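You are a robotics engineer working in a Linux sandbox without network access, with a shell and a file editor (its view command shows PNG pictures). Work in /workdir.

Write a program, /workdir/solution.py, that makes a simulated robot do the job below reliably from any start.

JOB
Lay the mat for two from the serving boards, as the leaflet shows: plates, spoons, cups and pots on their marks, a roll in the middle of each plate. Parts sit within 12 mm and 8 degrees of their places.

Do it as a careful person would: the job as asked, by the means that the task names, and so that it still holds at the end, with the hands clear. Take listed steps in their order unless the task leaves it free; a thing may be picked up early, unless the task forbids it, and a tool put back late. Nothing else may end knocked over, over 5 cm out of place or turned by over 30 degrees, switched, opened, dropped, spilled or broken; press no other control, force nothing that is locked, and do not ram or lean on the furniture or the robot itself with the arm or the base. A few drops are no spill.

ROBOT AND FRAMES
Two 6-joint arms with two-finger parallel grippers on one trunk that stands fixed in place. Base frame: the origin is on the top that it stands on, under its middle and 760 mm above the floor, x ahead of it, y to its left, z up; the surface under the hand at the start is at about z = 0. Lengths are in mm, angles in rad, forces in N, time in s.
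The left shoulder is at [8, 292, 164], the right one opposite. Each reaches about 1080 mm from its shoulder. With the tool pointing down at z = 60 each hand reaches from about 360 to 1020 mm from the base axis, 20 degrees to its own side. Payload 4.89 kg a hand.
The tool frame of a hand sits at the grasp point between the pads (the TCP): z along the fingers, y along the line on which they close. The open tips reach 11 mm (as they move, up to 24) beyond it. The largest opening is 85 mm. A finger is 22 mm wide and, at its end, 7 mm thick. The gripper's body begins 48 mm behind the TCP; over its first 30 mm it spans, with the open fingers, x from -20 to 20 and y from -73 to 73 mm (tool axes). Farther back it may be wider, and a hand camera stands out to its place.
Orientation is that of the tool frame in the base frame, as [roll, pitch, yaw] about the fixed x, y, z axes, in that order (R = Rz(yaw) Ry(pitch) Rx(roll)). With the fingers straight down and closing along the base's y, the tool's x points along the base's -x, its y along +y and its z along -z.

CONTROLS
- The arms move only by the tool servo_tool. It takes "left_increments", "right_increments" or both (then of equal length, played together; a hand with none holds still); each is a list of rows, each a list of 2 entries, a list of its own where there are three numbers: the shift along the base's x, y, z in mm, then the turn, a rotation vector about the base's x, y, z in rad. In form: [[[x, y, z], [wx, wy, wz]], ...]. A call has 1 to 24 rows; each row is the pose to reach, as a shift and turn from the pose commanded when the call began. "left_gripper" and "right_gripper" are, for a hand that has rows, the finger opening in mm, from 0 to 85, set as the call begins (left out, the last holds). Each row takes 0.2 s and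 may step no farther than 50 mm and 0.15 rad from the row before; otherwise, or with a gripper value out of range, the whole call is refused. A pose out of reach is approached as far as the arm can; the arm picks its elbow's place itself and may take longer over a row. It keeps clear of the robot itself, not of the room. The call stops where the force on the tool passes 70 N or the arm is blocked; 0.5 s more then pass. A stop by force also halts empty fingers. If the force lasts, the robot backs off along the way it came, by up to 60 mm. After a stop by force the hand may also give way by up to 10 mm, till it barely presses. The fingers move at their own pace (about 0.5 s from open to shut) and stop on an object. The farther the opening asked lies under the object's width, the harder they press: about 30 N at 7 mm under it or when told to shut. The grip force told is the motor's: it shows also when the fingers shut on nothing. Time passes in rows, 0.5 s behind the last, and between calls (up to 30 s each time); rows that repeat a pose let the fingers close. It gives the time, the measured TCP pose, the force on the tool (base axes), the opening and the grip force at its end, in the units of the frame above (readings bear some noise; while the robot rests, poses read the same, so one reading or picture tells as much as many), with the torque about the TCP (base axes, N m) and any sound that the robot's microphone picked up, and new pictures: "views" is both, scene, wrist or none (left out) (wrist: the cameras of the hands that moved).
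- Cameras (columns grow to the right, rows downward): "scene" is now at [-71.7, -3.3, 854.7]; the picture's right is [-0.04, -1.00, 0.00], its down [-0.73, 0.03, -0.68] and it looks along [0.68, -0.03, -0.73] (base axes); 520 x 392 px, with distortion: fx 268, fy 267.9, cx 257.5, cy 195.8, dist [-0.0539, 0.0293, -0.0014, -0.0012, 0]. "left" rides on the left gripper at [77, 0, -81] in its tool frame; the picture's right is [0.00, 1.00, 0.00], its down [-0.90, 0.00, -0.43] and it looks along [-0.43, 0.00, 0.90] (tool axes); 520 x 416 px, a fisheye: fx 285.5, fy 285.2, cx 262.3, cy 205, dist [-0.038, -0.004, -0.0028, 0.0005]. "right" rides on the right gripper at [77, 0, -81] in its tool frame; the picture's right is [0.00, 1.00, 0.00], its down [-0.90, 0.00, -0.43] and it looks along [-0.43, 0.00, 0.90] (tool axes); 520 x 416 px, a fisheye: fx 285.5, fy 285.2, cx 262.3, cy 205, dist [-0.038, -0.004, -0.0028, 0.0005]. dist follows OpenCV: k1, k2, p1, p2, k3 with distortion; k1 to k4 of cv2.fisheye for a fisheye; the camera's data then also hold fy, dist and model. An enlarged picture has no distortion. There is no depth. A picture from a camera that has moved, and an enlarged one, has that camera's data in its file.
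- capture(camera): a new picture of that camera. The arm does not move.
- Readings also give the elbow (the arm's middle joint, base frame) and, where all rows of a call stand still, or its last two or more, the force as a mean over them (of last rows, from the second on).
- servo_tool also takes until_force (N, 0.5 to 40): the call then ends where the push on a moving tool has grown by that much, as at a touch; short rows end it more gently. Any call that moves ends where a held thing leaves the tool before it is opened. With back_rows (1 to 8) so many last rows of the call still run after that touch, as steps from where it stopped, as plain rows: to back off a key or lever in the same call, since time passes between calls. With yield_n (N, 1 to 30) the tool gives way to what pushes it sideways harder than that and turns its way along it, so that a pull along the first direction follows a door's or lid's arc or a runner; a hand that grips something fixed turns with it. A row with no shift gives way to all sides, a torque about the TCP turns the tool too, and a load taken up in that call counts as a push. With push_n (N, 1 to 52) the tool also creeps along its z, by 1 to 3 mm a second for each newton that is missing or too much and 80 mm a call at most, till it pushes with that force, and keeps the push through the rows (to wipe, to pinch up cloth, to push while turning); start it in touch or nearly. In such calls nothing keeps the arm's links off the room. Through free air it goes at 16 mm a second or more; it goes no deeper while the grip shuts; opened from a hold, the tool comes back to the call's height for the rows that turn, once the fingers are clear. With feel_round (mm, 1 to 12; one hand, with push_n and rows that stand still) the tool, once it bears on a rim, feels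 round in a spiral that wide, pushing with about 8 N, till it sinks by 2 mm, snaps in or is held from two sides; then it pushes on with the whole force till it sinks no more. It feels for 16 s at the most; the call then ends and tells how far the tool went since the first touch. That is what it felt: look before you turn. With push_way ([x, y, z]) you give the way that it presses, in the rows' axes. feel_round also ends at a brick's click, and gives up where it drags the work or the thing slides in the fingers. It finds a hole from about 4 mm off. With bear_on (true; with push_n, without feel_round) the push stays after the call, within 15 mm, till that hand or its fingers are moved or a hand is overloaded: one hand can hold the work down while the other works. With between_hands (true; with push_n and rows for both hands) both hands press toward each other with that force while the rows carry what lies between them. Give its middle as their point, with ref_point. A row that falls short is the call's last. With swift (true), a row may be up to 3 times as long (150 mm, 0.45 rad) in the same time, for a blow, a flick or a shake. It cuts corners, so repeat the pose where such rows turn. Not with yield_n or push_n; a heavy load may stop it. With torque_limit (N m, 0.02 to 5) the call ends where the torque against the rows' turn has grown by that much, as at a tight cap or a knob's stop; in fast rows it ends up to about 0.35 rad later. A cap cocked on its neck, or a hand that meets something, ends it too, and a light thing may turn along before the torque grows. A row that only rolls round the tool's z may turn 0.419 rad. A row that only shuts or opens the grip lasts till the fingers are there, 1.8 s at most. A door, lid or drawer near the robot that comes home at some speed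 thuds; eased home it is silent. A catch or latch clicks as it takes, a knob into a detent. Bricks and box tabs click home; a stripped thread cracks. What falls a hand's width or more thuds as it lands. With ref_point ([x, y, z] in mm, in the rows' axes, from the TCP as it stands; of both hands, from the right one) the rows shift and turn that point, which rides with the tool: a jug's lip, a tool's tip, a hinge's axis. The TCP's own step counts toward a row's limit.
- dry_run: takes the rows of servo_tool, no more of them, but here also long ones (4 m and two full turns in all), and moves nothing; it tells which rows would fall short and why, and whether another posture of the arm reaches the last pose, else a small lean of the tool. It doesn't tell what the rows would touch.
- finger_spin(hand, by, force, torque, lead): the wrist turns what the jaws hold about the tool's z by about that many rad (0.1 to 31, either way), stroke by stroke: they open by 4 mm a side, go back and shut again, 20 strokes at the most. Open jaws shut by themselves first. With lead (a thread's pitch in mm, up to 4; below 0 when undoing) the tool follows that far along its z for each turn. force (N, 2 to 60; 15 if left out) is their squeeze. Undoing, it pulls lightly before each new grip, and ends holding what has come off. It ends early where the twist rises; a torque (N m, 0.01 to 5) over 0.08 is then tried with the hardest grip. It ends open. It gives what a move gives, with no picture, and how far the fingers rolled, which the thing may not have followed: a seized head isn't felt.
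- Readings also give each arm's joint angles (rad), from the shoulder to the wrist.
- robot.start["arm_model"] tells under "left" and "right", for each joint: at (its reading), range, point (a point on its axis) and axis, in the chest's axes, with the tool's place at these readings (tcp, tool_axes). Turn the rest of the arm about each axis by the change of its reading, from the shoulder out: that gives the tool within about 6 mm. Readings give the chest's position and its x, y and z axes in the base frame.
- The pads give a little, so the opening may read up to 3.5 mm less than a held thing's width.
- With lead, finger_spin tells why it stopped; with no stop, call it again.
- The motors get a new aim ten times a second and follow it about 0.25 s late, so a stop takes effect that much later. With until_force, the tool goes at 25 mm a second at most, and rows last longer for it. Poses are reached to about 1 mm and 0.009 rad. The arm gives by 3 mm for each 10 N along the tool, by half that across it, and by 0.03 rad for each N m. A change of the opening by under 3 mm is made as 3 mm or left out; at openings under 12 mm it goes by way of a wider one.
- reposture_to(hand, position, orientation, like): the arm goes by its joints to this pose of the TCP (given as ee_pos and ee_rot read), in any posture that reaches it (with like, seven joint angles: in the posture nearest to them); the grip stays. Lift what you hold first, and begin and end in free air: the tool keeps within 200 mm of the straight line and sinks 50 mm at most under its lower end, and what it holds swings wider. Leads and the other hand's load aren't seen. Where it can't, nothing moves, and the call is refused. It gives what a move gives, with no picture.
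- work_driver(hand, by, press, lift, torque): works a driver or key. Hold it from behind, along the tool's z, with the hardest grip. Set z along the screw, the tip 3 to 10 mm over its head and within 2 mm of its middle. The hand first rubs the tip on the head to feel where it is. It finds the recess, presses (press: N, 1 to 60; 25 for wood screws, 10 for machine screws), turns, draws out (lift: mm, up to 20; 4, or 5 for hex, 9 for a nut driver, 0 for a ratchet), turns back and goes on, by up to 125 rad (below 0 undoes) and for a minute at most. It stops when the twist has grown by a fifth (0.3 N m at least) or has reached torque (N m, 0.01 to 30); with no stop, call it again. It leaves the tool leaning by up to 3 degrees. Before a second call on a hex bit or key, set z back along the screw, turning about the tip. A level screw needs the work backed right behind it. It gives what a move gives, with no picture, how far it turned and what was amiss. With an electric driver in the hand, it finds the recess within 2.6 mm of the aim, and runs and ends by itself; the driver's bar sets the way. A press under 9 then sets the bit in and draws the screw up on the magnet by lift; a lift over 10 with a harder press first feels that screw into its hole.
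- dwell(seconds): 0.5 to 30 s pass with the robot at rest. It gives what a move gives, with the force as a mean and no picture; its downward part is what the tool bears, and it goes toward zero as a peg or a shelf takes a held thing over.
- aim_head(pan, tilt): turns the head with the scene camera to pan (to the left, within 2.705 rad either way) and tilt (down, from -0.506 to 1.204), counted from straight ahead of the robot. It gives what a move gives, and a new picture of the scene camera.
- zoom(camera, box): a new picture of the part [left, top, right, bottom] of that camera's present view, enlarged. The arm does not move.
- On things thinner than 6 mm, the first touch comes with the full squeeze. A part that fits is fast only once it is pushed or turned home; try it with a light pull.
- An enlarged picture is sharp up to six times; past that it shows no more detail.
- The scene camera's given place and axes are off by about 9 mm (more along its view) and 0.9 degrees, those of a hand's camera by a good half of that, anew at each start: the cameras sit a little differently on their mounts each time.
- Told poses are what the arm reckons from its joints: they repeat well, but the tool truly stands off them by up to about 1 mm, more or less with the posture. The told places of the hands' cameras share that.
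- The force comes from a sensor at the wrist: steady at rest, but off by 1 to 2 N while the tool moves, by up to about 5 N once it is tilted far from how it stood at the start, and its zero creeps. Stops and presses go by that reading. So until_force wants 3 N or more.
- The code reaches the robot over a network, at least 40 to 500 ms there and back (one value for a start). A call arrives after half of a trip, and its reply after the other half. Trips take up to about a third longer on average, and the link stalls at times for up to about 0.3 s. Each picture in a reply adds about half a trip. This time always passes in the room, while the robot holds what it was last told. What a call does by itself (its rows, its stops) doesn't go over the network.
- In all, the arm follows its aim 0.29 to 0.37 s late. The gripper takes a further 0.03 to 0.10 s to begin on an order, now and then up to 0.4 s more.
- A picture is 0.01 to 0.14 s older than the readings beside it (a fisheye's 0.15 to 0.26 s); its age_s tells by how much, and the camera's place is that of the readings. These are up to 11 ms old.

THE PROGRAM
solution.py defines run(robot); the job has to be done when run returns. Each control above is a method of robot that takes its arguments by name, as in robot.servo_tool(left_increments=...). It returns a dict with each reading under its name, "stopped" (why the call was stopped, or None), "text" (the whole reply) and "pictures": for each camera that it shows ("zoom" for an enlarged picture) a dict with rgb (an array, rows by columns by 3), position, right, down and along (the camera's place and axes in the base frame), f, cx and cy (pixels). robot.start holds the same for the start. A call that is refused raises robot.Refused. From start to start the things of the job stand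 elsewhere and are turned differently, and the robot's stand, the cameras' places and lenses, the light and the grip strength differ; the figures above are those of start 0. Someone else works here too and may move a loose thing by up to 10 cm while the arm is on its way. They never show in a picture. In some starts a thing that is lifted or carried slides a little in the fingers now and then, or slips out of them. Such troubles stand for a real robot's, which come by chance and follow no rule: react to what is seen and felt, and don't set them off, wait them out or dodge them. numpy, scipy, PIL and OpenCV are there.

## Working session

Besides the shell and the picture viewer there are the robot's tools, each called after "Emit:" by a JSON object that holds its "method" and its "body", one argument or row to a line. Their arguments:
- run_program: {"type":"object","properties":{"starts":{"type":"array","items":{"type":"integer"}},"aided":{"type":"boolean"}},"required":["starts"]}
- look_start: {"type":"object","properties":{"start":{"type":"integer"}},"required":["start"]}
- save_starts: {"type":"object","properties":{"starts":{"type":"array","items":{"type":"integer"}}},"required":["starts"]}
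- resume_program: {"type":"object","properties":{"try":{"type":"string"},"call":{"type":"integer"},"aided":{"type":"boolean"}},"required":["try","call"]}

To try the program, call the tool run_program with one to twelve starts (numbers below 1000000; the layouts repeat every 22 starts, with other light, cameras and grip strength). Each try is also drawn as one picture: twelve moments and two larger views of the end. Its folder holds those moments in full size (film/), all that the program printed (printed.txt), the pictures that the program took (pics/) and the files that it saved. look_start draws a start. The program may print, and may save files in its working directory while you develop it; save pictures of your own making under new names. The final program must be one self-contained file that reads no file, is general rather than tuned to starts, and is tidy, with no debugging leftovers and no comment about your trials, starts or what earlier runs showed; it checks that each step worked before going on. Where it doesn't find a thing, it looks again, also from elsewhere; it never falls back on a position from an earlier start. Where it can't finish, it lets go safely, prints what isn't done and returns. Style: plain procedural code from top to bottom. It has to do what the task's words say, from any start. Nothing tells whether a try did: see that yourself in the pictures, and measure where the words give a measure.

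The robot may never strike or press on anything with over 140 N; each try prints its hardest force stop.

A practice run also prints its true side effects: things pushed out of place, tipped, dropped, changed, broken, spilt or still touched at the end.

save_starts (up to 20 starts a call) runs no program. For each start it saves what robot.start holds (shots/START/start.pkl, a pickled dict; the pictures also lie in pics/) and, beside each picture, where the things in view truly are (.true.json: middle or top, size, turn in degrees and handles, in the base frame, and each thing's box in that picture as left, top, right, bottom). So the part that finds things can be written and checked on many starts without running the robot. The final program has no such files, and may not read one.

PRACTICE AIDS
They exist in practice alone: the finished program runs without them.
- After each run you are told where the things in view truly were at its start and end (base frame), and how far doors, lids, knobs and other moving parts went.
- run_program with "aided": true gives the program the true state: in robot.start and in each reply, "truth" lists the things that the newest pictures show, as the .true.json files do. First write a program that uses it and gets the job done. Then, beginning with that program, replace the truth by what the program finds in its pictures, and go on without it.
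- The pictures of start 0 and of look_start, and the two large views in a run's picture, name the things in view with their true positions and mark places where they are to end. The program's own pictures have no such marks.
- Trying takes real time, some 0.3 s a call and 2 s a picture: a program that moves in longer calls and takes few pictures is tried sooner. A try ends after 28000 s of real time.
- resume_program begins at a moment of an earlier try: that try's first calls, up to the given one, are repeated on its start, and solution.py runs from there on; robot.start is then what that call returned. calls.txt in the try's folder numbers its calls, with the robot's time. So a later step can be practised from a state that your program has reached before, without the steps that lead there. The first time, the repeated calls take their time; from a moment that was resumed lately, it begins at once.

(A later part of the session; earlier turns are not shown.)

```bash
cd /workdir && wc -l src/*.py && cat src/a_base.py src/f_plan.py
```

```text
  255 src/a_base.py
  109 src/b_views.py
   87 src/c_mat.py
  263 src/e_find.py
  286 src/f_plan.py
  286 src/g_job.py
 1286 total
"""Lay the table mat for two in the leaflet's order: plates, spoons, cups, pots, rolls.

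Each hand calibrates its camera on the mat's print and then serves the place on its own side.
Before every move the side is surveyed; the first part that is off its mark is fetched, and the
next survey checks it. Lengths are in mm, angles in rad, all in the robot's base frame.
"""
from itertools import product
from types import SimpleNamespace

import cv2
import numpy as np
from scipy.optimize import least_squares
from scipy.spatial import cKDTree
from scipy.spatial.transform import Rotation

SIDE = {"right": -1, "left": 1}
UP = np.array([0.0, 0.0, 1.0])
DOWN = np.diag([-1.0, 1.0, -1.0])


class Trouble(Exception):
    """A step did not go as planned."""


# ---------------------------------------------------------------- geometry

def turn(axis, angle):
    """Rotation matrices about the axis "x", "y" or "z"."""
    return Rotation.from_rotvec(np.multiply.outer(angle, np.eye(3)["xyz".index(axis)])).as_matrix()


def heading(angle):
    """Level unit vectors."""
    return np.stack([np.cos(angle), np.sin(angle), np.zeros_like(angle)], -1)


def length(v):
    return np.sqrt((v * v).sum(-1))


def unit(v):
    return v / (length(v)[..., None] + 1e-9)


def wrap(angle, period=2 * np.pi):
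    return (angle + period / 2) % period - period / 2


def angle_between(a, b):
    """The angle of the rotation from a to b."""
    return np.arccos(np.clip(((a * b).sum((-1, -2)) - 1) / 2, -1, 1))


def into_frame(frame, points):
    """Points as seen from a level frame (x, y, z, yaw)."""
    return (points - frame[:3]) @ turn("z", frame[3])


def from_frame(frame, points):
    return np.asarray(points, float) @ turn("z", frame[3]).T + frame[:3]


def placed(pose, points):
    """Points given in a body's frame, for one pose (position, rotation) of it or for rows of poses."""
    return pose[0][..., None, :] + points @ np.swapaxes(pose[1], -1, -2)


def compose(pose, inner):
    """The pose of something that has the pose `inner` in a body's frame."""
    return pose[0] + pose[1] @ inner[0], pose[1] @ inner[1]


def chain(*paths):
    """Poses and rows of poses, joined into one path."""
    return (np.concatenate([np.reshape(p[0], (-1, 3)) for p in paths]),
            np.concatenate([np.reshape(p[1], (-1, 3, 3)) for p in paths]))


def raised(pose, height):
    return pose[0] + np.multiply.outer(height, UP), pose[1]


def yaw_of(direction):
    return np.arctan2(direction[..., 1], direction[..., 0])


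# ---------------------------------------------------------------- the arms

# The left arm; the right one is its mirror image.
SHOULDER = np.array([60.0, 420.0, 164.0])
UPPER_ARM, FOREARM, ARM_OFFSET, WRIST_LINK, TOOL_LENGTH = 425.0, 392.0, 134.0, 100.0, 242.0
JOINT_LOW = np.array([-1.6, -0.9, 0.22, -0.6, 0.55, -2.98])
JOINT_HIGH = np.array([1.4, 1.6, 2.6, 4.0, 2.6, 2.98])


def arm_joints(hand, pos, rot):
    """Joint angles, elbow up, for rows of tool poses."""
    mirror = np.array([1, SIDE[hand], 1])
    tool_x, tool_z = rot[:, :, 0] * mirror, rot[:, :, 2] * mirror
    wrist = pos * mirror - TOOL_LENGTH * tool_z - SHOULDER
    swing = -np.arctan2(wrist[:, 1], wrist[:, 0]) - np.arcsin(
        np.minimum(ARM_OFFSET / length(wrist[:, :2]), 1))
    ahead, aside = heading(-swing), heading(np.pi / 2 - swing)
    dip = np.arctan2(-(tool_z * ahead).sum(1), -tool_z[:, 2])
    link = np.cos(dip)[:, None] * ahead - np.sin(dip)[:, None] * UP
    wrist = wrist - WRIST_LINK * link
    out, high = (wrist * ahead).sum(1), wrist[:, 2]
    bend = np.arccos(np.clip(
        (out ** 2 + high ** 2 - UPPER_ARM ** 2 - FOREARM ** 2) / (2 * UPPER_ARM * FOREARM), -1, 1))
    lean = np.arctan2(out, high) - np.arctan2(FOREARM * np.sin(bend), UPPER_ARM + FOREARM * np.cos(bend))
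    nod = np.arccos(np.clip(-(tool_z * aside).sum(1), -1, 1))
    roll = np.arctan2((np.cross(link, tool_x) * tool_z).sum(1), -(link * tool_x).sum(1))
    return np.stack([swing, lean, bend, lean + bend - dip, nod, roll], 1)


def arm_shape(hand, joints):
    """Tool positions, tool rotations and the points elbow, wrist 1, 2, 3 for rows of joint angles."""
    swing, lean, bend, flex, nod, roll = (joints[:, i, None] for i in range(6))
    ahead, aside = heading(-swing[:, 0]), heading(np.pi / 2 - swing[:, 0])
    dip = lean + bend - flex
    link = np.cos(dip) * ahead - np.sin(dip) * UP
    tool_z = -np.cos(nod) * aside - np.sin(nod) * (np.sin(dip) * ahead + np.cos(dip) * UP)
    tool_x = -np.cos(roll) * link + np.sin(roll) * np.cross(tool_z, link)
    elbow = SHOULDER + UPPER_ARM * (np.sin(lean) * ahead + np.cos(lean) * UP)
    first = elbow + FOREARM * (np.sin(lean + bend) * ahead + np.cos(lean + bend) * UP)
    second = first - ARM_OFFSET * aside
    third = second + WRIST_LINK * link
    mirror = np.array([1, SIDE[hand], 1])
    tool_x, tool_z = tool_x * mirror, tool_z * mirror
    rot = np.stack([tool_x, np.cross(tool_z, tool_x), tool_z], 2)
    return third * mirror + TOOL_LENGTH * tool_z, rot, np.stack([elbow, first, second, third], 1) * mirror


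def tip_reach(opening):
    """How far the finger tips stand out beyond the grasp point."""
    return np.sqrt(57.0 ** 2 - (opening / 2 - 5.5) ** 2) - 32.3


def hand_balls(opening):
    """Balls (x, y, z, radius) in the tool frame that cover the hand, its camera and its wrist."""
    tip, half = tip_reach(opening), opening / 2
    knuckle = 63 + 14 * opening / 85
    balls = [(50, 0, -110, 20)] + [(0, 0, -back, 45) for back in (115, 145, 180, 215, 250, 280)]
    for side in (-1, 1):
        balls += [(x, side * (half + 3.5), tip - back, 4) for x in (-7, 0, 7) for back in (4, 10, 16)]
        balls += [(x, side * (half + 7), tip - back, 7.5) for x in (-4.5, 4.5) for back in (23, 33)]
        for x in (-6, 6):
            balls += [(x, side * (half + 16), tip - 50, 14), (x, side * ((half + knuckle) / 2 + 2), tip - 70, 15),
                      (x, side * (knuckle - 14), tip - 92, 15)]
        balls += [(0, side * 20, -70, 22), (-44, side * 8, -105, 26), (82, side * 8, -102, 27)]
    return np.array(balls)


def arm_balls(hand, path, opening):
    """Centres (for each pose of the path) and radii of balls that cover the hand and the forearm."""
    elbow, first, second, third = arm_shape(hand, arm_joints(hand, *path))[2].transpose(1, 0, 2)
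    links = [first + share * (elbow - first) for share in np.arange(0, 0.7, 0.08)]
    links += [first + share * (second - first) for share in (-0.2, 0.33, 0.66)]
    links += [second + share * (third - second) for share in (-0.25, 0.1, 0.5)]
    balls = hand_balls(opening)
    return (np.concatenate([placed(path, balls[:, :3]), np.stack(links, 1)], 1),
            np.r_[balls[:, 3], np.full(len(links), 46.0)])


def within_reach(hand, path):
    joints = arm_joints(hand, *path)
    return ((joints > JOINT_LOW) & (joints < JOINT_HIGH)).all(1)


def straight(*poses, spacing=12.0):
    """A path (positions, rotations) along straight lines through the poses."""
    pieces = []
    for start, end in zip(poses, poses[1:]):
        spin = Rotation.from_matrix(end[1] @ start[1].T).as_rotvec()
        share = np.linspace(0, 1, int(max(length(end[0] - start[0]), 150 * length(spin)) / spacing) + 2)[1:, None]
        pieces.append((start[0] + share * (end[0] - start[0]), Rotation.from_rotvec(share * spin).as_matrix() @ start[1]))
    return chain(*pieces)


def by_joints(hand, start, end, rear=0.0):
    """The path between two poses on which all joints turn evenly, the arm rearing up by an angle meanwhile."""
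    first, last = arm_joints(hand, *chain(start, end))
    up = rear * np.array([0, -1, 0, -1, 0, 0])
    stops = [first, first + up, last + up, last]
    joints = [np.linspace(a, b, int(np.abs(b - a) @ [50, 50, 30, 15, 15, 10]) + 2) for a, b in zip(stops, stops[1:])]
    return arm_shape(hand, np.concatenate(joints))[:2]


# ---------------------------------------------------------------- commands

def hand_pose(job, hand):
    return (np.array(job.readings[hand + "_ee_pos"], float),
            Rotation.from_euler("xyz", job.readings[hand + "_ee_rot"]).as_matrix())


def holds(job, hand):
    """Whether the fingers press on something. The faint, unsteady force on a soft thing takes a few readings."""
    for _ in range(6):
        if job.readings[hand + "_finger_force"] > 0.45:
            return job.readings[hand + "_width"] > 0.9
        job.readings.update(job.robot.dwell(seconds=0.5))
    return False


def play(job, hand, poses, opening=None, **options):
    """Servo the hand through the poses. Gives the reason if it was stopped; a slide in the fingers is none."""
    if opening is not None:
        options[hand + "_gripper"] = float(opening)
    for _ in range(60):
        pos, rot = hand_pose(job, hand)
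        rows = poses[:len(poses) if len(poses) <= 24 else min(24, len(poses) // 2)]
        options[hand + "_increments"] = [
            [(p - pos).tolist(), Rotation.from_matrix(r @ rot.T).as_rotvec().tolist()] for p, r in rows]
        job.readings.update(job.robot.servo_tool(**options))
        stopped, (pos, rot) = job.readings["stopped"], hand_pose(job, hand)
        offsets = [length(p - pos) + 150 * angle_between(r, rot) for p, r in rows]
        if stopped and "left the tool" in stopped and holds(job, hand):
            poses = poses[np.argmin(offsets):]
        elif stopped or offsets[-1] > 15:
            return stopped or "it fell short"
        elif len(rows) == len(poses):
            return None
        else:
            poses = poses[len(rows):]
    return "it gets no farther"


def follow(job, hand, path, step=40.0, opening=None):
    """Run along a path in rows of at most `step` mm, starting and ending gently."""
    pos, rot = chain(hand_pose(job, hand), path)
    spins = Rotation.from_matrix(rot[1:] @ rot[:-1].transpose(0, 2, 1)).as_rotvec()
    cost = np.maximum(length(np.diff(pos, axis=0)) / step, length(spins) / min(0.13, step / 220)) + 1e-9
    marks = np.r_[0, np.cumsum(cost)]
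    count = int(np.ceil(marks[-1])) + 2
    pace = np.minimum(1, 0.4 * np.minimum(np.arange(count) + 1, np.arange(count, 0, -1)))
    poses = []
    for at in np.cumsum(pace) / pace.sum() * marks[-1]:
        i = min(np.searchsorted(marks, at) - 1, len(cost) - 1)
        share = (at - marks[i]) / cost[i]
        poses.append((pos[i] + share * (pos[i + 1] - pos[i]),
                      Rotation.from_rotvec(share * spins[i]).as_matrix() @ rot[i]))
    stopped = play(job, hand, poses + poses[-1:], opening)
    if stopped:
        raise Trouble(f"the {hand} hand was held up on its way ({stopped})")


def creep(job, hand, path, force, step=6.0):
    """Go slowly along a path until a touch. Gives how far the hand stopped short of its end."""
    poses = list(zip(*straight(hand_pose(job, hand), *zip(*path), spacing=step)))
    play(job, hand, poses, until_force=force)
    return length(hand_pose(job, hand)[0] - poses[-1][0])


def set_fingers(job, hand, opening):
    play(job, hand, [hand_pose(job, hand)] * 4, opening)


# ---------------------------------------------------------------- room to move

ROOMY = 45.0
# Profiles as (radius, height).
PLATE_PROFILE = [(0, -11.5), (71, -11.5), (90, 10), (115, 12.5)]
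FLASK_PROFILE = [(38, 0), (38, 205), (30, 225), (30, 253), (0, 253)]
# Boxes around the clutter beside the work space, from the mat's middle: the bottle, the bags and the low things.
KEEP_OUT = np.array([[(-260, 785, -50), (-150, 1000, 238)], [(-700, -260, -50), (-310, 260, 86)],
                     [(-700, -1000, -50), (-260, 1000, 44)]])


def lofted(loops, spacing):
    """Points on the surface that is stretched over a row of loops."""
    points = []
    for a, b in zip(loops, loops[1:]):
        for share in np.linspace(0, 1, int(length(b - a).max() / spacing) + 2):
            points.append(evenly(a + share * (b - a), spacing))
    return np.concatenate(points)


def skin(kind, spacing):
    """Points on a part's surface, in its own frame."""
    part = PARTS[kind]
    if kind == "plate":
        return lofted([ring(radius, z) for radius, z in PLATE_PROFILE], spacing)
    if kind == "spoon":
        bowl = lofted([part.edges[0], ring(0, -8) + BOWL], spacing)
        return np.concatenate([bowl] + [evenly(line, spacing) for line in part.edges[1:]])
    return lofted([part.hull[0] * UP] + part.hull + [part.hull[-1] * UP], spacing)


def leaflet_skin(mat):
    """The leaflet stands along the mat's near edge, leaning back on its props."""
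    wedge = np.array([(-153, 0, -4), (-249, 0, 284), (-262, 0, 284), (-298, 0, -4), (-153, 0, -4)], float)
    return from_frame(mat, lofted([wedge * UP + [-255, -212, 0], wedge - [0, 212, 0], wedge + [0, 212, 0],
                                   wedge * UP + [-255, 212, 0]], 8))


def obstacles(job, hand, without=None):
    """A search tree of surface points for each thing that stands about."""
    side = job.sides[hand]
    clouds = {key: placed(pose, skin(key[1], 4)) for key, pose in job.parts.items() if key != without}
    clouds.update(leaflet=side.leaflet, flask=side.flask)
    return {name: cKDTree(points) for name, points in clouds.items() if len(points)}


def gaps(trees, centres, radii):
    """For each obstacle and each pose, the least gap to the balls."""
    result = np.full((len(trees),) + centres.shape[:2], ROOMY)
    radii = np.broadcast_to(radii, centres.shape[:2])
    for row, tree in zip(result, trees.values()):
        near = length(centres - np.clip(centres, tree.mins, tree.maxes)) - radii < ROOMY
        row[near] = tree.query(centres[near], distance_upper_bound=ROOMY + radii.max(initial=0))[0] - radii[near]
    return np.minimum(result.min(2), ROOMY)


def headroom(side, centres, radii):
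    """For each pose, the balls' least gap to the ground and to the clutter around the work space."""
    local = into_frame(side.mat, centres)
    distances = [length(local - np.clip(local, low, high)) for low, high in KEEP_OUT]
    return (np.min(distances + [centres[..., 2] - ground(side, centres)], 0) - radii).min(1)


def travel(job, hand, goal, opening):
    """Take the empty hand to a pose, high over everything."""
    trees, options = obstacles(job, hand), []
    for rear in (0, 0.12, 0.25, 0.4):
        path = by_joints(hand, hand_pose(job, hand), goal, rear)
        centres, radii = arm_balls(hand, path, 85)
        gap = np.min([*gaps(trees, centres, radii), headroom(job.sides[hand], centres, radii) + 10,
                      (centres[..., 2] - radii).min(1) - 70, np.full(len(centres), 25)], 0)
        options.append((min(gap[0], gap[-1]) - gap.min() + 5 * rear, gap.min(), path))
    _, gap, path = min(options, key=lambda option: option[0])
    if gap < -15:
        raise Trouble(f"the {hand} hand finds no free way")
    follow(job, hand, path, opening=opening)


# ---------------------------------------------------------------- planning a move

# Finger openings: to come down around the part, to hold it, the width then felt, and to let it go.
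FINGERS = {"plate": (24, 0, 14, 24), "spoon": (22, 0, 8, 17), "cup": (74, 44, 54, 66),
           "salt pot": (56, 27, 36, 48), "toothpick pot": (56, 27, 36, 48), "roll": (72, 48, 54, 62)}
RIM_SLIDE = 45.0
HOVER_HEIGHT = 140.0


def stances(kind, pose):
    """All the poses that look the same as this one: a standing round part may be spun about its axis."""
    if kind in ("spoon", "roll") or is_lying(pose):
        return chain(pose)
    return chain(*[(pose[0], pose[1] @ turn("z", yaw)) for yaw in np.arange(24) * np.pi / 12])


def grips(side, kind, pose):
    """The ways to hold a part, as tool poses in its frame, each with its cost."""
    if kind == "plate":
        for slope, spin in product((0.57, 0.7), (-np.pi / 2, np.pi / 2)):
            rot = turn("y", slope - np.pi / 2) @ DOWN
            depth, gap = 41 - 23 * slope - tip_reach(12), 25 * np.sin(slope) - 0.9
            yield ([-115, 0, 11] + depth * rot[:, 2] - (gap / 2 + 1.5) * rot[:, 0], rot @ turn("z", spin)), 0
        return
    if is_lying(pose):
        height, leans = 6, np.radians([45, 55, 65, 90, 105, 120])
    else:
        height, leans = {"spoon": (4, [-0.3, 0, 0.3]), "roll": (7, [-0.3, 0, 0.3])}.get(kind, (16, [0, 0.25, 0.5]))
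    floor = max(ground(side, pose[0] + ring(32, 0)).max() + 2.5, lowest(kind, *pose) + 1.5)
    balls = hand_balls(FINGERS[kind][2])
    for lean, spin in product(leans, (0, np.pi)):
        rot = turn("y", -lean) @ DOWN @ turn("z", spin)
        tool = compose(pose, (height * UP, rot))
        short = max(floor - (placed(tool, balls[:, :3])[:, 2] - balls[:, 3]).min(), 0)
        yield (height * UP + short / tool[1][2, 2] * rot[:, 2], rot), 20 * abs(lean - (0.8 if is_lying(pose) else 0))


def approach(kind, tool):
    """The poses on the way in: hovering, and down beside the part. A plate's rim is then taken from the side."""
    entry = tool[0] - (RIM_SLIDE if kind == "plate" else 0) * tool[1][..., 2], tool[1]
    return raised(entry, np.maximum(HOVER_HEIGHT - entry[0][..., 2], 60)), entry


def rate_stops(job, key, trees, poses, grip, opening, setting_down):
    """The cost of taking or leaving the part in each pose, and which obstacles are in the way there."""
    hand, kind = key
    tool = compose(poses, grip)
    hover, entry = approach(kind, tool)
    path = chain(tool, *[(a[0] + share * (b[0] - a[0]), tool[1])
                         for a, b, share in [(tool, entry, 0.5)] + [(entry, hover, s) for s in (0, 0.2, 0.4, 0.7, 1)]])
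    centres, radii = arm_balls(hand, path, opening)
    possible = (within_reach(hand, path) & (headroom(job.sides[hand], centres, radii) > 0)).reshape(7, -1).all(0)
    gap = np.zeros((len(trees), len(possible)))
    gap[:, possible] = gaps(trees, centres[np.tile(possible, 7)], radii).reshape(len(trees), 7, possible.sum()).min(1)
    for i, name in enumerate(trees):
        if name in job.parts and possible.any() and (kind, name[1]) != ("roll", "plate"):
            room = own_room(job, key, name, trees[name], poses, setting_down)
            gap[i] = np.minimum(gap[i], room)
    toll = np.array([[shifting_cost(job, key, name)] for name in trees])
    cost = np.where(gap < 1.5, toll, 60 * np.exp(-gap / 7)).sum(0)
    return np.where(possible, cost, np.inf), gap < 1.5


def own_room(job, key, name, tree, poses, setting_down):
    """The gap between the part, going straight up or down, and another one. A plate leaves room to take that one."""
    points = placed(poses, skin(key[1], 7))
    if not setting_down:
        above = tree.data[tree.data[:, 2] > points[0, :, 2].max() - 8]
        return ROOMY if not len(above) or cKDTree(above[:, :2]).query(points[0, :, :2])[0].min() > 2.5 else 0.0
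    spare = 18 if key[1] == "plate" and not on_mark(job, name) else 2
    return cKDTree(tree.data[:, :2]).query(points[..., :2], distance_upper_bound=70)[0].min(1) - spare


def shifting_cost(job, key, name):
    """The cost of having to clear an obstacle away first."""
    if name not in job.parts or name[1] == "plate":
        return np.inf
    return 3000 if on_mark(job, name) else 1000


def load_points(kind, grip):
    """Points on the held part, in its frame. A plate pinched by its rim sags."""
    if kind != "plate":
        return skin(kind, 7)
    points, rim = skin(kind, 16), np.array([-110, 0, 11])
    sag = turn("y", np.arcsin(-grip[1][2, 2]) - 0.05)
    return np.r_[points, (points - rim) @ sag.T + rim]


def carry_path(job, key, trees, start, goal, grip):
    """The cost and the tool's path for carrying a part: as low as is safe, and keeping it upright."""
    hand, kind = key
    top = start[1] @ goal[1].T @ UP
    tip = unit(np.cross(top, UP)) * np.arccos(np.clip(top[2], -1, 1))
    yaw = yaw_of((goal[1] @ (Rotation.from_rotvec(tip).as_matrix() @ start[1]).T)[:, 0])
    load, best = load_points(kind, grip), (np.inf, None)
    all_known = all(other in job.parts for other in MARKS if other[0] == hand)
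    lifts = (125, 160, 200, 235) if kind == "plate" else (25, 45, 70, 100, 130) if all_known else (110, 140)
    for lift, spin, timing in product(lifts, (yaw, yaw - np.copysign(2 * np.pi, yaw)), ((0, 1), (0, 0.5), (0.5, 1))):
        cost = 0.2 * lift + 3 * abs(spin) + (timing != (0, 1))
        if cost > best[0]:
            continue
        share = np.linspace(0, 1, int(max(length(goal[0] - start[0]) / 12, 14 * abs(spin), 14 * length(tip))) + 3)
        turned = np.interp(share, timing, (0, 1))
        pos = start[0] + share[:, None] * (goal[0] - start[0])
        pos[:, 2] = max(start[0][2], goal[0][2]) + lift
        poses = pos, turn("z", spin * turned) @ Rotation.from_rotvec(turned[:, None] * tip).as_matrix() @ start[1]
        path = compose(poses, grip)
        if not within_reach(hand, path).all():
            continue
        centres, radii = arm_balls(hand, path, FINGERS[kind][2])
        if headroom(job.sides[hand], centres, radii).min() < 8 or placed(poses, load)[..., 2].min() < BOARD_TOP + 8:
            continue
        gap = min(gaps(trees, centres, radii).min(), gaps(trees, placed(poses, load), 4).min())
        cost += 150 * np.exp(-gap / 10)
        if gap > 3 and cost < best[0]:
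            best = cost, path
    return best


def plan_move(job, key, goals):
    """The best way to take a part to one of the goals (pose, cost), or None. It may name parts to clear away first."""
    hand, kind = key
    trees, starts = obstacles(job, hand, key), stances(kind, job.parts[key])
    ends = chain(*[stances(kind, pose) for pose, _ in goals])
    end_costs = np.repeat([cost for _, cost in goals], len(ends[0]) // len(goals))
    options = []
    for grip, grip_cost in grips(job.sides[hand], kind, job.parts[key]):
        take, before = rate_stops(job, key, trees, starts, grip, FINGERS[kind][0], False)
        leave, after = rate_stops(job, key, trees, ends, grip, FINGERS[kind][3], True)
        tools = compose(starts, grip)
        for pos, rot in job.sides[hand].failed:
            take += 100 * ((length(tools[0] - pos) < 20) & (angle_between(tools[1], rot) < 0.2))
        first, last = arm_joints(hand, *tools), arm_joints(hand, *compose(ends, grip))
        costs = take[:, None] + leave + end_costs + grip_cost + 3 * np.abs(first[:, None] - last).sum(2)
        for i, j in zip(*np.unravel_index(np.argsort(costs, None)[:8], costs.shape)):
            options.append(SimpleNamespace(
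                key=key, grip=grip, cost=costs[i, j], start=(starts[0][i], starts[1][i]), goal=(ends[0][j], ends[1][j]),
                blockers=[name for name, flag in zip(trees, before[:, i] | after[:, j]) if flag]))
    plans = []
    for plan in sorted(options, key=lambda option: option.cost):
        if np.isfinite(plan.cost) and len(plans) < 4:
            others = {name: tree for name, tree in trees.items() if name not in plan.blockers}
            cost, plan.path = carry_path(job, key, others, plan.start, plan.goal, plan.grip)
            plan.cost += cost
            if plan.path is not None:
                plans.append(plan)
    return min(plans, key=lambda plan: plan.cost, default=None)


def parking_goals(job, key, rotations, keep_free):
    """Flat spots on the mat or the board, clear of other things, of the marks served earlier and of `keep_free`."""
    hand, kind = key
    side, order = job.sides[hand], list(MARKS)
    clouds = [tree.data for tree in obstacles(job, hand, key).values()] + [keep_free]
    clouds += [placed(mark_pose(job, other), skin(other[1], 6)) for other in order[:order.index(key)]]
    others, goals = cKDTree(np.concatenate(clouds)[:, :2]), []
    for (frame, half), rot in product(((side.mat, MAT_HALF), (side.board, BOARD_HALF)), rotations):
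        if frame is None:
            continue
        centres = from_frame(frame, level_grid(-half, half, 12, -lowest(kind, np.zeros(3), rot)).reshape(-1, 3))
        points = centres[:, None] + skin(kind, 14) @ rot.T
        fits = ((np.abs(into_frame(frame, points)[..., :2]) < half - 10).all((1, 2))
                & (SIDE[hand] * into_frame(side.mat, centres)[:, 1] > -50)
                & (length(centres - mark_pose(job, key)[0]) > 40) & (length(centres - job.parts[key][0]) > 30))
        room = np.minimum(others.query(points[fits, :, :2], distance_upper_bound=60)[0].min(1, initial=60), 60)
        askew = angle_between(rot, mark_pose(job, key)[1]) if kind in ("spoon", "roll") else 0
        goals += [((pos, rot), 200 * np.exp(-gap / 15) + 0.04 * length(pos - job.parts[key][0]) + 20 * askew)
                  for pos, gap in zip(centres[fits], room) if gap > 10]
    chosen = []
    for pose, cost in sorted(goals, key=lambda goal: goal[1]):
        if all(length(pose[0] - other[0]) > 40 or angle_between(pose[1], other[1]) > 0.1 for other, _ in chosen):
            chosen.append((pose, cost))
        if len(chosen) == (6 if len(rotations) == 1 else 60):
            break
    return chosen


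def plan_parking(job, key, keep_free):
    """A move that puts a part aside; one that lies on its side is stood up, or else laid where that is easy."""
    level = turn("z", np.arange(16) * np.pi / 8)
    choices = [level if key[1] in ("spoon", "roll") else level[:1]]
    if is_lying(job.parts[key]):
        choices.append(level[6:11] @ LYING)
    for rotations in choices:
        goals = parking_goals(job, key, rotations, keep_free)
        plan = plan_move(job, key, goals) if goals else None
        if plan:
            return plan
    return None


def next_move(job, key):
    """The next move on the way to getting a part onto its mark, or None."""
    pos, rot = mark_pose(job, key)
    goals = [((pos + shift * rot[:, 1], rot), 8 * abs(shift)) for shift in ((0, -3, 3) if key[1] == "spoon" else (0,))]
    keep_free = np.zeros((0, 3))
    plan = plan_move(job, key, goals) or plan_parking(job, key, keep_free)
    for _ in range(3):
        if not plan or not plan.blockers:
            return plan
        tools = chain(compose(plan.start, plan.grip), compose(plan.goal, plan.grip))
        balls = arm_balls(plan.key[0], chain(tools, approach(plan.key[1], tools)[1]), 60)[0].reshape(-1, 3)
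        keep_free = np.r_[keep_free, balls[balls[:, 2] < 110], placed(plan.goal, skin(plan.key[1], 8))]
        plan = plan_parking(job, plan.blockers[0], keep_free)
    return None
```

```bash
cd /workdir && cat src/g_job.py
```

```text
# ---------------------------------------------------------------- the marks

# The parts in the leaflet's order, each with the hand that serves it and its mark on the mat (x, y, yaw).
MARKS = {
    ("right", "plate"): (25.5, -182, 0), ("left", "plate"): (25.5, 118, 0),
    ("right", "spoon"): (38.5, -36.3, np.pi), ("left", "spoon"): (38.5, 264.2, np.pi),
    ("right", "cup"): (-108.7, -36.4, 0), ("left", "cup"): (-108.7, 264, 0),
    ("left", "toothpick pot"): (-118.7, 39.6, 0), ("right", "salt pot"): (-118.6, -277.3, 0),
    ("right", "roll"): (25.5, -182, np.pi / 2), ("left", "roll"): (25.5, 118, np.pi / 2),
}


def mark_pose(job, key):
    """Where a part belongs. A roll goes between its mark and the middle of the plate that stands there."""
    hand, kind = key
    mat, (x, y, yaw) = job.sides[hand].mat, MARKS[key]
    pos = from_frame(mat, [x, y, PARTS[kind].size[2]])
    if kind == "roll":
        pos[2] += 2
        if on_mark(job, (hand, "plate")):
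            pos[:2] = (pos[:2] + job.parts[hand, "plate"][0][:2]) / 2
    return pos, turn("z", mat[3] + yaw)


def on_mark(job, key):
    """Whether a part was seen in its place. The bar is strict until it has been met or tried for a few times."""
    if key not in job.parts:
        return False
    (pos, rot), (wanted, wanted_rot) = job.parts[key], mark_pose(job, key)
    strict = job.tries[key] < 3 and key not in job.laid
    shift, twist = (6.0, 0.07) if strict else (9.0, 0.11)
    turned = abs(wrap(yaw_of(rot[:, 0]) - yaw_of(wanted_rot[:, 0]), np.pi if key[1] == "roll" and not strict else 2 * np.pi))
    return bool(length((pos - wanted)[:2]) < shift and abs(pos[2] - wanted[2]) < 9 and rot[2, 2] > np.cos(0.15)
                and (turned < twist or key[1] not in ("spoon", "roll")))


# ---------------------------------------------------------------- looking

# Where the hand stands for a survey of its side: from the mat's middle x and y outward, height, and yaw.
STATIONS = [(-70, 250, 330, 0), (-60, 40, 330, 0), (40, 130, 290, -1.4), (70, 400, 290, -1.4),
            (50, 620, 290, -1.4), (-60, 620, 330, 0), (-70, 470, 330, 0)]
CALIBRATION_STATION = (-20, 260, 300, 1.4)


def station_pose(job, hand, station):
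    x, y, z, yaw = station
    pos, rot = from_frame(job.sides[hand].mat, [x, SIDE[hand] * y, z]), turn("z", SIDE[hand] * yaw) @ DOWN
    inward = unit((SHOULDER * [1, SIDE[hand], 1] - pos) * [1, 1, 0])
    while arm_joints(hand, pos[None], rot[None])[0, 2] < 0.35:
        pos = pos + 5 * inward
    return pos, rot


def tour(job, hand, stations):
    views = []
    for station in stations:
        travel(job, hand, station_pose(job, hand, station), 85)
        views.append(take_view(job, hand))
    return views


def calibrate(job, hand):
    """Find the mat, and from its print the camera's true place on the hand and its white balance."""
    side = job.sides[hand]
    for x, y in ((600, 160), (660, 320), (560, 60)):
        follow(job, hand, by_joints(hand, hand_pose(job, hand), (np.array([x, SIDE[hand] * y, 380.0]), DOWN)), opening=85)
        side.mat = spot_sheet([take_view(job, hand, wide=True)], MAT_RED, MAT_HALF, MAT_TOP, TABLE_AREA)
        if side.mat is None:
            continue
        side.leaflet = leaflet_skin(side.mat)
        views = tour(job, hand, STATIONS + [CALIBRATION_STATION])
        side.mat, correction, share = fit_print(views, side.mat, side.correction)
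        if share > 0.45:
            break
    else:
        raise Trouble(f"the {hand} hand's camera does not find the mat")
    grid = from_frame(side.mat, level_grid((-120, -280), (120, 280), 8, 0))
    tints = [sample(view.tint, project(view, grid))[sample(view.free, project(view, grid)) > 0.9] for view in views]
    side.correction, side.leaflet = correction, leaflet_skin(side.mat)
    side.white = (np.median(np.concatenate(tints), 0) - MAT_RED).astype(np.float32)
    for view in views:
        view.tint -= side.white
    locate(job, hand, views)


def area_of(side, *corners):
    """The bounds in the base frame of a rectangle that is given from the mat's middle."""
    corners = from_frame(side.mat, [(x, y, 0) for x, y in corners])
    return corners.min(0)[:2], corners.max(0)[:2]


def locate(job, hand, views):
    """Bring what is known of the hand's side up to date."""
    side = job.sides[hand]
    mat, _, share = fit_print(views, side.mat)
    if share < 0.3:
        rough = spot_sheet(views, MAT_RED, MAT_HALF, MAT_TOP, TABLE_AREA)
        mat, _, share = (mat, None, 0) if rough is None else fit_print(views, rough)
    if share > 0.3 and length((mat - side.mat) * [1, 1, 0, 250]) > 4:
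        side.mat = mat
    area = area_of(side, (-320, -SIDE[hand] * 150), (180, SIDE[hand] * 800))
    side.board = spot_sheet(views, WOOD, BOARD_HALF, BOARD_TOP, area)
    for key in [key for key in MARKS if key[0] == hand]:
        job.parts.pop(key, None)
        taken = [pose[0] for (_, kind), pose in job.parts.items() if kind == key[1] or PARTS[kind].hull and PARTS[key[1]].hull]
        found = job.sightings[key] = find(views, key[1], area, job.sightings.get(key), taken, side.earlier)
        if found:
            job.parts[key] = straightened(side, views, key[1], found.pose)
    flask = spot_sheet(views, FLASK_ORANGE, np.full(2, 31), 6, area_of(side, (-300, SIDE[hand] * 560), (0, SIDE[hand] * 830)))
    if flask is not None and all(length((flask[:3] - pose[0])[:2]) > 45 for pose in job.parts.values()):
        side.flask = flask[:3] * [1, 1, 0] + lofted([ring(*size) for size in FLASK_PROFILE], 6)
    if all(key in job.parts for key in MARKS if key[0] == hand):
        side.earlier = views[:len(STATIONS)]
    job.laid = {key for key in MARKS if on_mark(job, key)}
    side.surveyed = job.moves


def survey(job, hand, twice=False):
    """Look the hand's side over; look again from other places if asked to, or if a part is missing."""
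    views = []
    for number, shift in enumerate(((0, 0, 0, 0), (40, -90, 20, 0.6), (-40, 70, 30, -0.5))):
        views += tour(job, hand, np.add(STATIONS, shift))
        if number >= twice:
            locate(job, hand, views)
            if all(key in job.parts or job.tries[key] >= MOST_TRIES for key in MARKS if key[0] == hand):
                return


def still_there(job, key):
    """A last look from close by. A doubt does not count if a survey has already settled it."""
    pose = job.parts[key]
    found = refine([take_view(job, key[0], wide=True)], key[1], [pose], (3, 3, 0.1, 0, 0, 0.03))
    settled = length(job.doubted.pop(key, np.inf) - pose[0]) < 4
    if settled or found.score > 0.1 and length(found.pose[0] - pose[0]) < 10:
        return True
    job.doubted[key] = pose[0]
    return False


# ---------------------------------------------------------------- handling

MOST_TRIES = 7
GENTLE = 3.5


def rim_arc(tool):
    """The tool's path up from a pinched rim while the plate tips about the far side of its foot."""
    span, drop = 176.0, 24.5
    tilt = np.linspace(0, np.arcsin(-tool[1][2, 2]) - 0.15, 8)[:, None]
    ahead = span * (1 - np.cos(tilt)) + drop * np.sin(tilt)
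    high = span * np.sin(tilt) - drop * (1 - np.cos(tilt))
    return tool[0] + ahead * unit(tool[1][:, 2] * [1, 1, 0]) + high * UP, np.tile(tool[1], (8, 1, 1))


def backwards(path):
    return path[0][::-1], path[1][::-1]


def squeeze_part(job, key):
    """Close the fingers, on a roll in two gentle steps. Tells whether they hold the part."""
    hand, kind = key
    _, squeeze, width, loose = FINGERS[kind]
    for opening in (loose, squeeze) if kind == "roll" else (squeeze,):
        set_fingers(job, hand, opening)
    return holds(job, hand) and job.readings[hand + "_width"] < width + 10


def reach_for(job, key, tool):
    """Bring the open fingers around a part, looking at it once more on the way."""
    hand, kind = key
    hover, entry = approach(kind, tool)
    travel(job, hand, hover, FINGERS[kind][0])
    near = raised(entry, 10 if kind == "plate" else 45)
    if creep(job, hand, chain(near), GENTLE) < 4 and not still_there(job, key):
        trouble = f"the {kind} is not where it was seen"
    elif length(hand_pose(job, hand)[0] - near[0]) > 4 or creep(job, hand, chain(entry, tool), GENTLE, 4) > 5:
        trouble = f"the fingers met something on their way to the {kind}"
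        job.sides[hand].failed.append(tool)
    else:
        return
    way_out = [entry] if hand_pose(job, hand)[0][2] < entry[0][2] else []
    follow(job, hand, straight(hand_pose(job, hand), *way_out, hover), 15)
    raise Trouble(trouble)


def set_down(job, key, tool):
    """Lower the held part until it stands, feeling twice if need be. Gives how far it stopped short."""
    hand, kind = key
    if kind == "plate":
        path, force = backwards(rim_arc(tool)), 20
    else:
        path, force = chain(raised(tool, -0.5 if kind == "roll" else -5)), GENTLE
    for _ in range(2):
        below = path[0][:, 2] < hand_pose(job, hand)[0][2]
        short = creep(job, hand, (path[0][below], path[1][below]), force) if below.any() else 0
        if short < 10:
            break
    return short


def let_go(job, key):
    """Open the fingers and draw the hand up and away."""
    hand, kind = key
    set_fingers(job, hand, FINGERS[kind][3])
    hover, entry = approach(kind, hand_pose(job, hand))
    follow(job, hand, straight(hand_pose(job, hand), entry, hover), 15)


def carry_out(job, plan):
    """Pick a part up and set it down. Whatever happens, the hand ends empty and above the table."""
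    key = hand, kind = plan.key
    take = compose(plan.start, plan.grip)
    reach_for(job, key, take)
    leave = compose(plan.goal, (plan.start[1].T @ (hand_pose(job, hand)[0] - plan.start[0]), plan.grip[1]))
    job.sightings[key] = SimpleNamespace(pose=plan.goal, score=np.inf)
    try:
        if not squeeze_part(job, key):
            job.sides[hand].failed.append(take)
            raise Trouble(f"the fingers missed the {kind}")
        lift_off = (rim_arc(take), 14) if kind == "plate" else (raised(hand_pose(job, hand), 10), 2)
        for path, step in (lift_off, (next(zip(*plan.path)), 14), (plan.path, 24)):
            follow(job, hand, path, step)
            if not holds(job, hand):
                raise Trouble(f"the {kind} slipped out")
        if set_down(job, key, leave) > 45 and holds(job, hand):
            follow(job, hand, backwards(plan.path), 14)
            set_down(job, key, take)
            raise Trouble(f"something is in the way of the {kind}")
    except (Trouble, job.robot.Refused):
        pose = hand_pose(job, hand)
        if holds(job, hand) and pose[0][2] > take[0][2] + 10:
            set_down(job, key, raised(pose, min(take[0][2], leave[0][2]) - pose[0][2]))
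        raise
    finally:
        let_go(job, key)


def serve(job, key):
    """One move toward getting a part onto its mark, and a survey to see what came of it."""
    hand = key[0]
    job.tries[key] += 1
    try:
        plan = next_move(job, key) if key in job.parts else None
        if plan is None:
            job.tries[key] += 1
            raise Trouble(f"the {hand} {key[1]} is " + ("out of reach" if key in job.parts else "not to be seen"))
        hand = plan.key[0]
        job.moves += 1
        carry_out(job, plan)
    except Trouble as trouble:
        print(f"{trouble}; looking again")
        survey(job, hand, twice=True)
    else:
        survey(job, hand)


def lay_the_mat(job):
    for hand in SIDE:
        calibrate(job, hand)
    while True:
        waiting = [key for key in MARKS if not on_mark(job, key) and job.tries[key] < MOST_TRIES
                   and (key[1] != "roll" or on_mark(job, (key[0], "plate")))]
        stale = [hand for hand in SIDE if job.sides[hand].surveyed < job.moves]
        if waiting:
            serve(job, waiting[0])
        elif stale:
            survey(job, stale[0])
        else:
            return


def run(robot):
    job = SimpleNamespace(robot=robot, readings=dict(robot.start), parts={}, laid=set(), sightings={}, doubted={}, tries=dict.fromkeys(MARKS, 0), moves=0)
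    job.sides = {hand: SimpleNamespace(correction=np.zeros(6), white=np.zeros(2, np.float32), mat=None, board=None,
                                       leaflet=np.zeros((0, 3)), flask=np.zeros((0, 3)), failed=[], earlier=[], surveyed=-1) for hand in SIDE}
    try:
        for hand in SIDE:
            pose = hand_pose(job, hand)
            follow(job, hand, straight(pose, raised(pose, 380 - pose[0][2])))
        lay_the_mat(job)
    except (Trouble, robot.Refused) as trouble:
        print(f"stopped: {trouble}")
    missing = [f"{kind} ({hand})" for hand, kind in MARKS if not on_mark(job, (hand, kind))]
    print("not done: " + ", ".join(missing) if missing else "the mat is laid")
```

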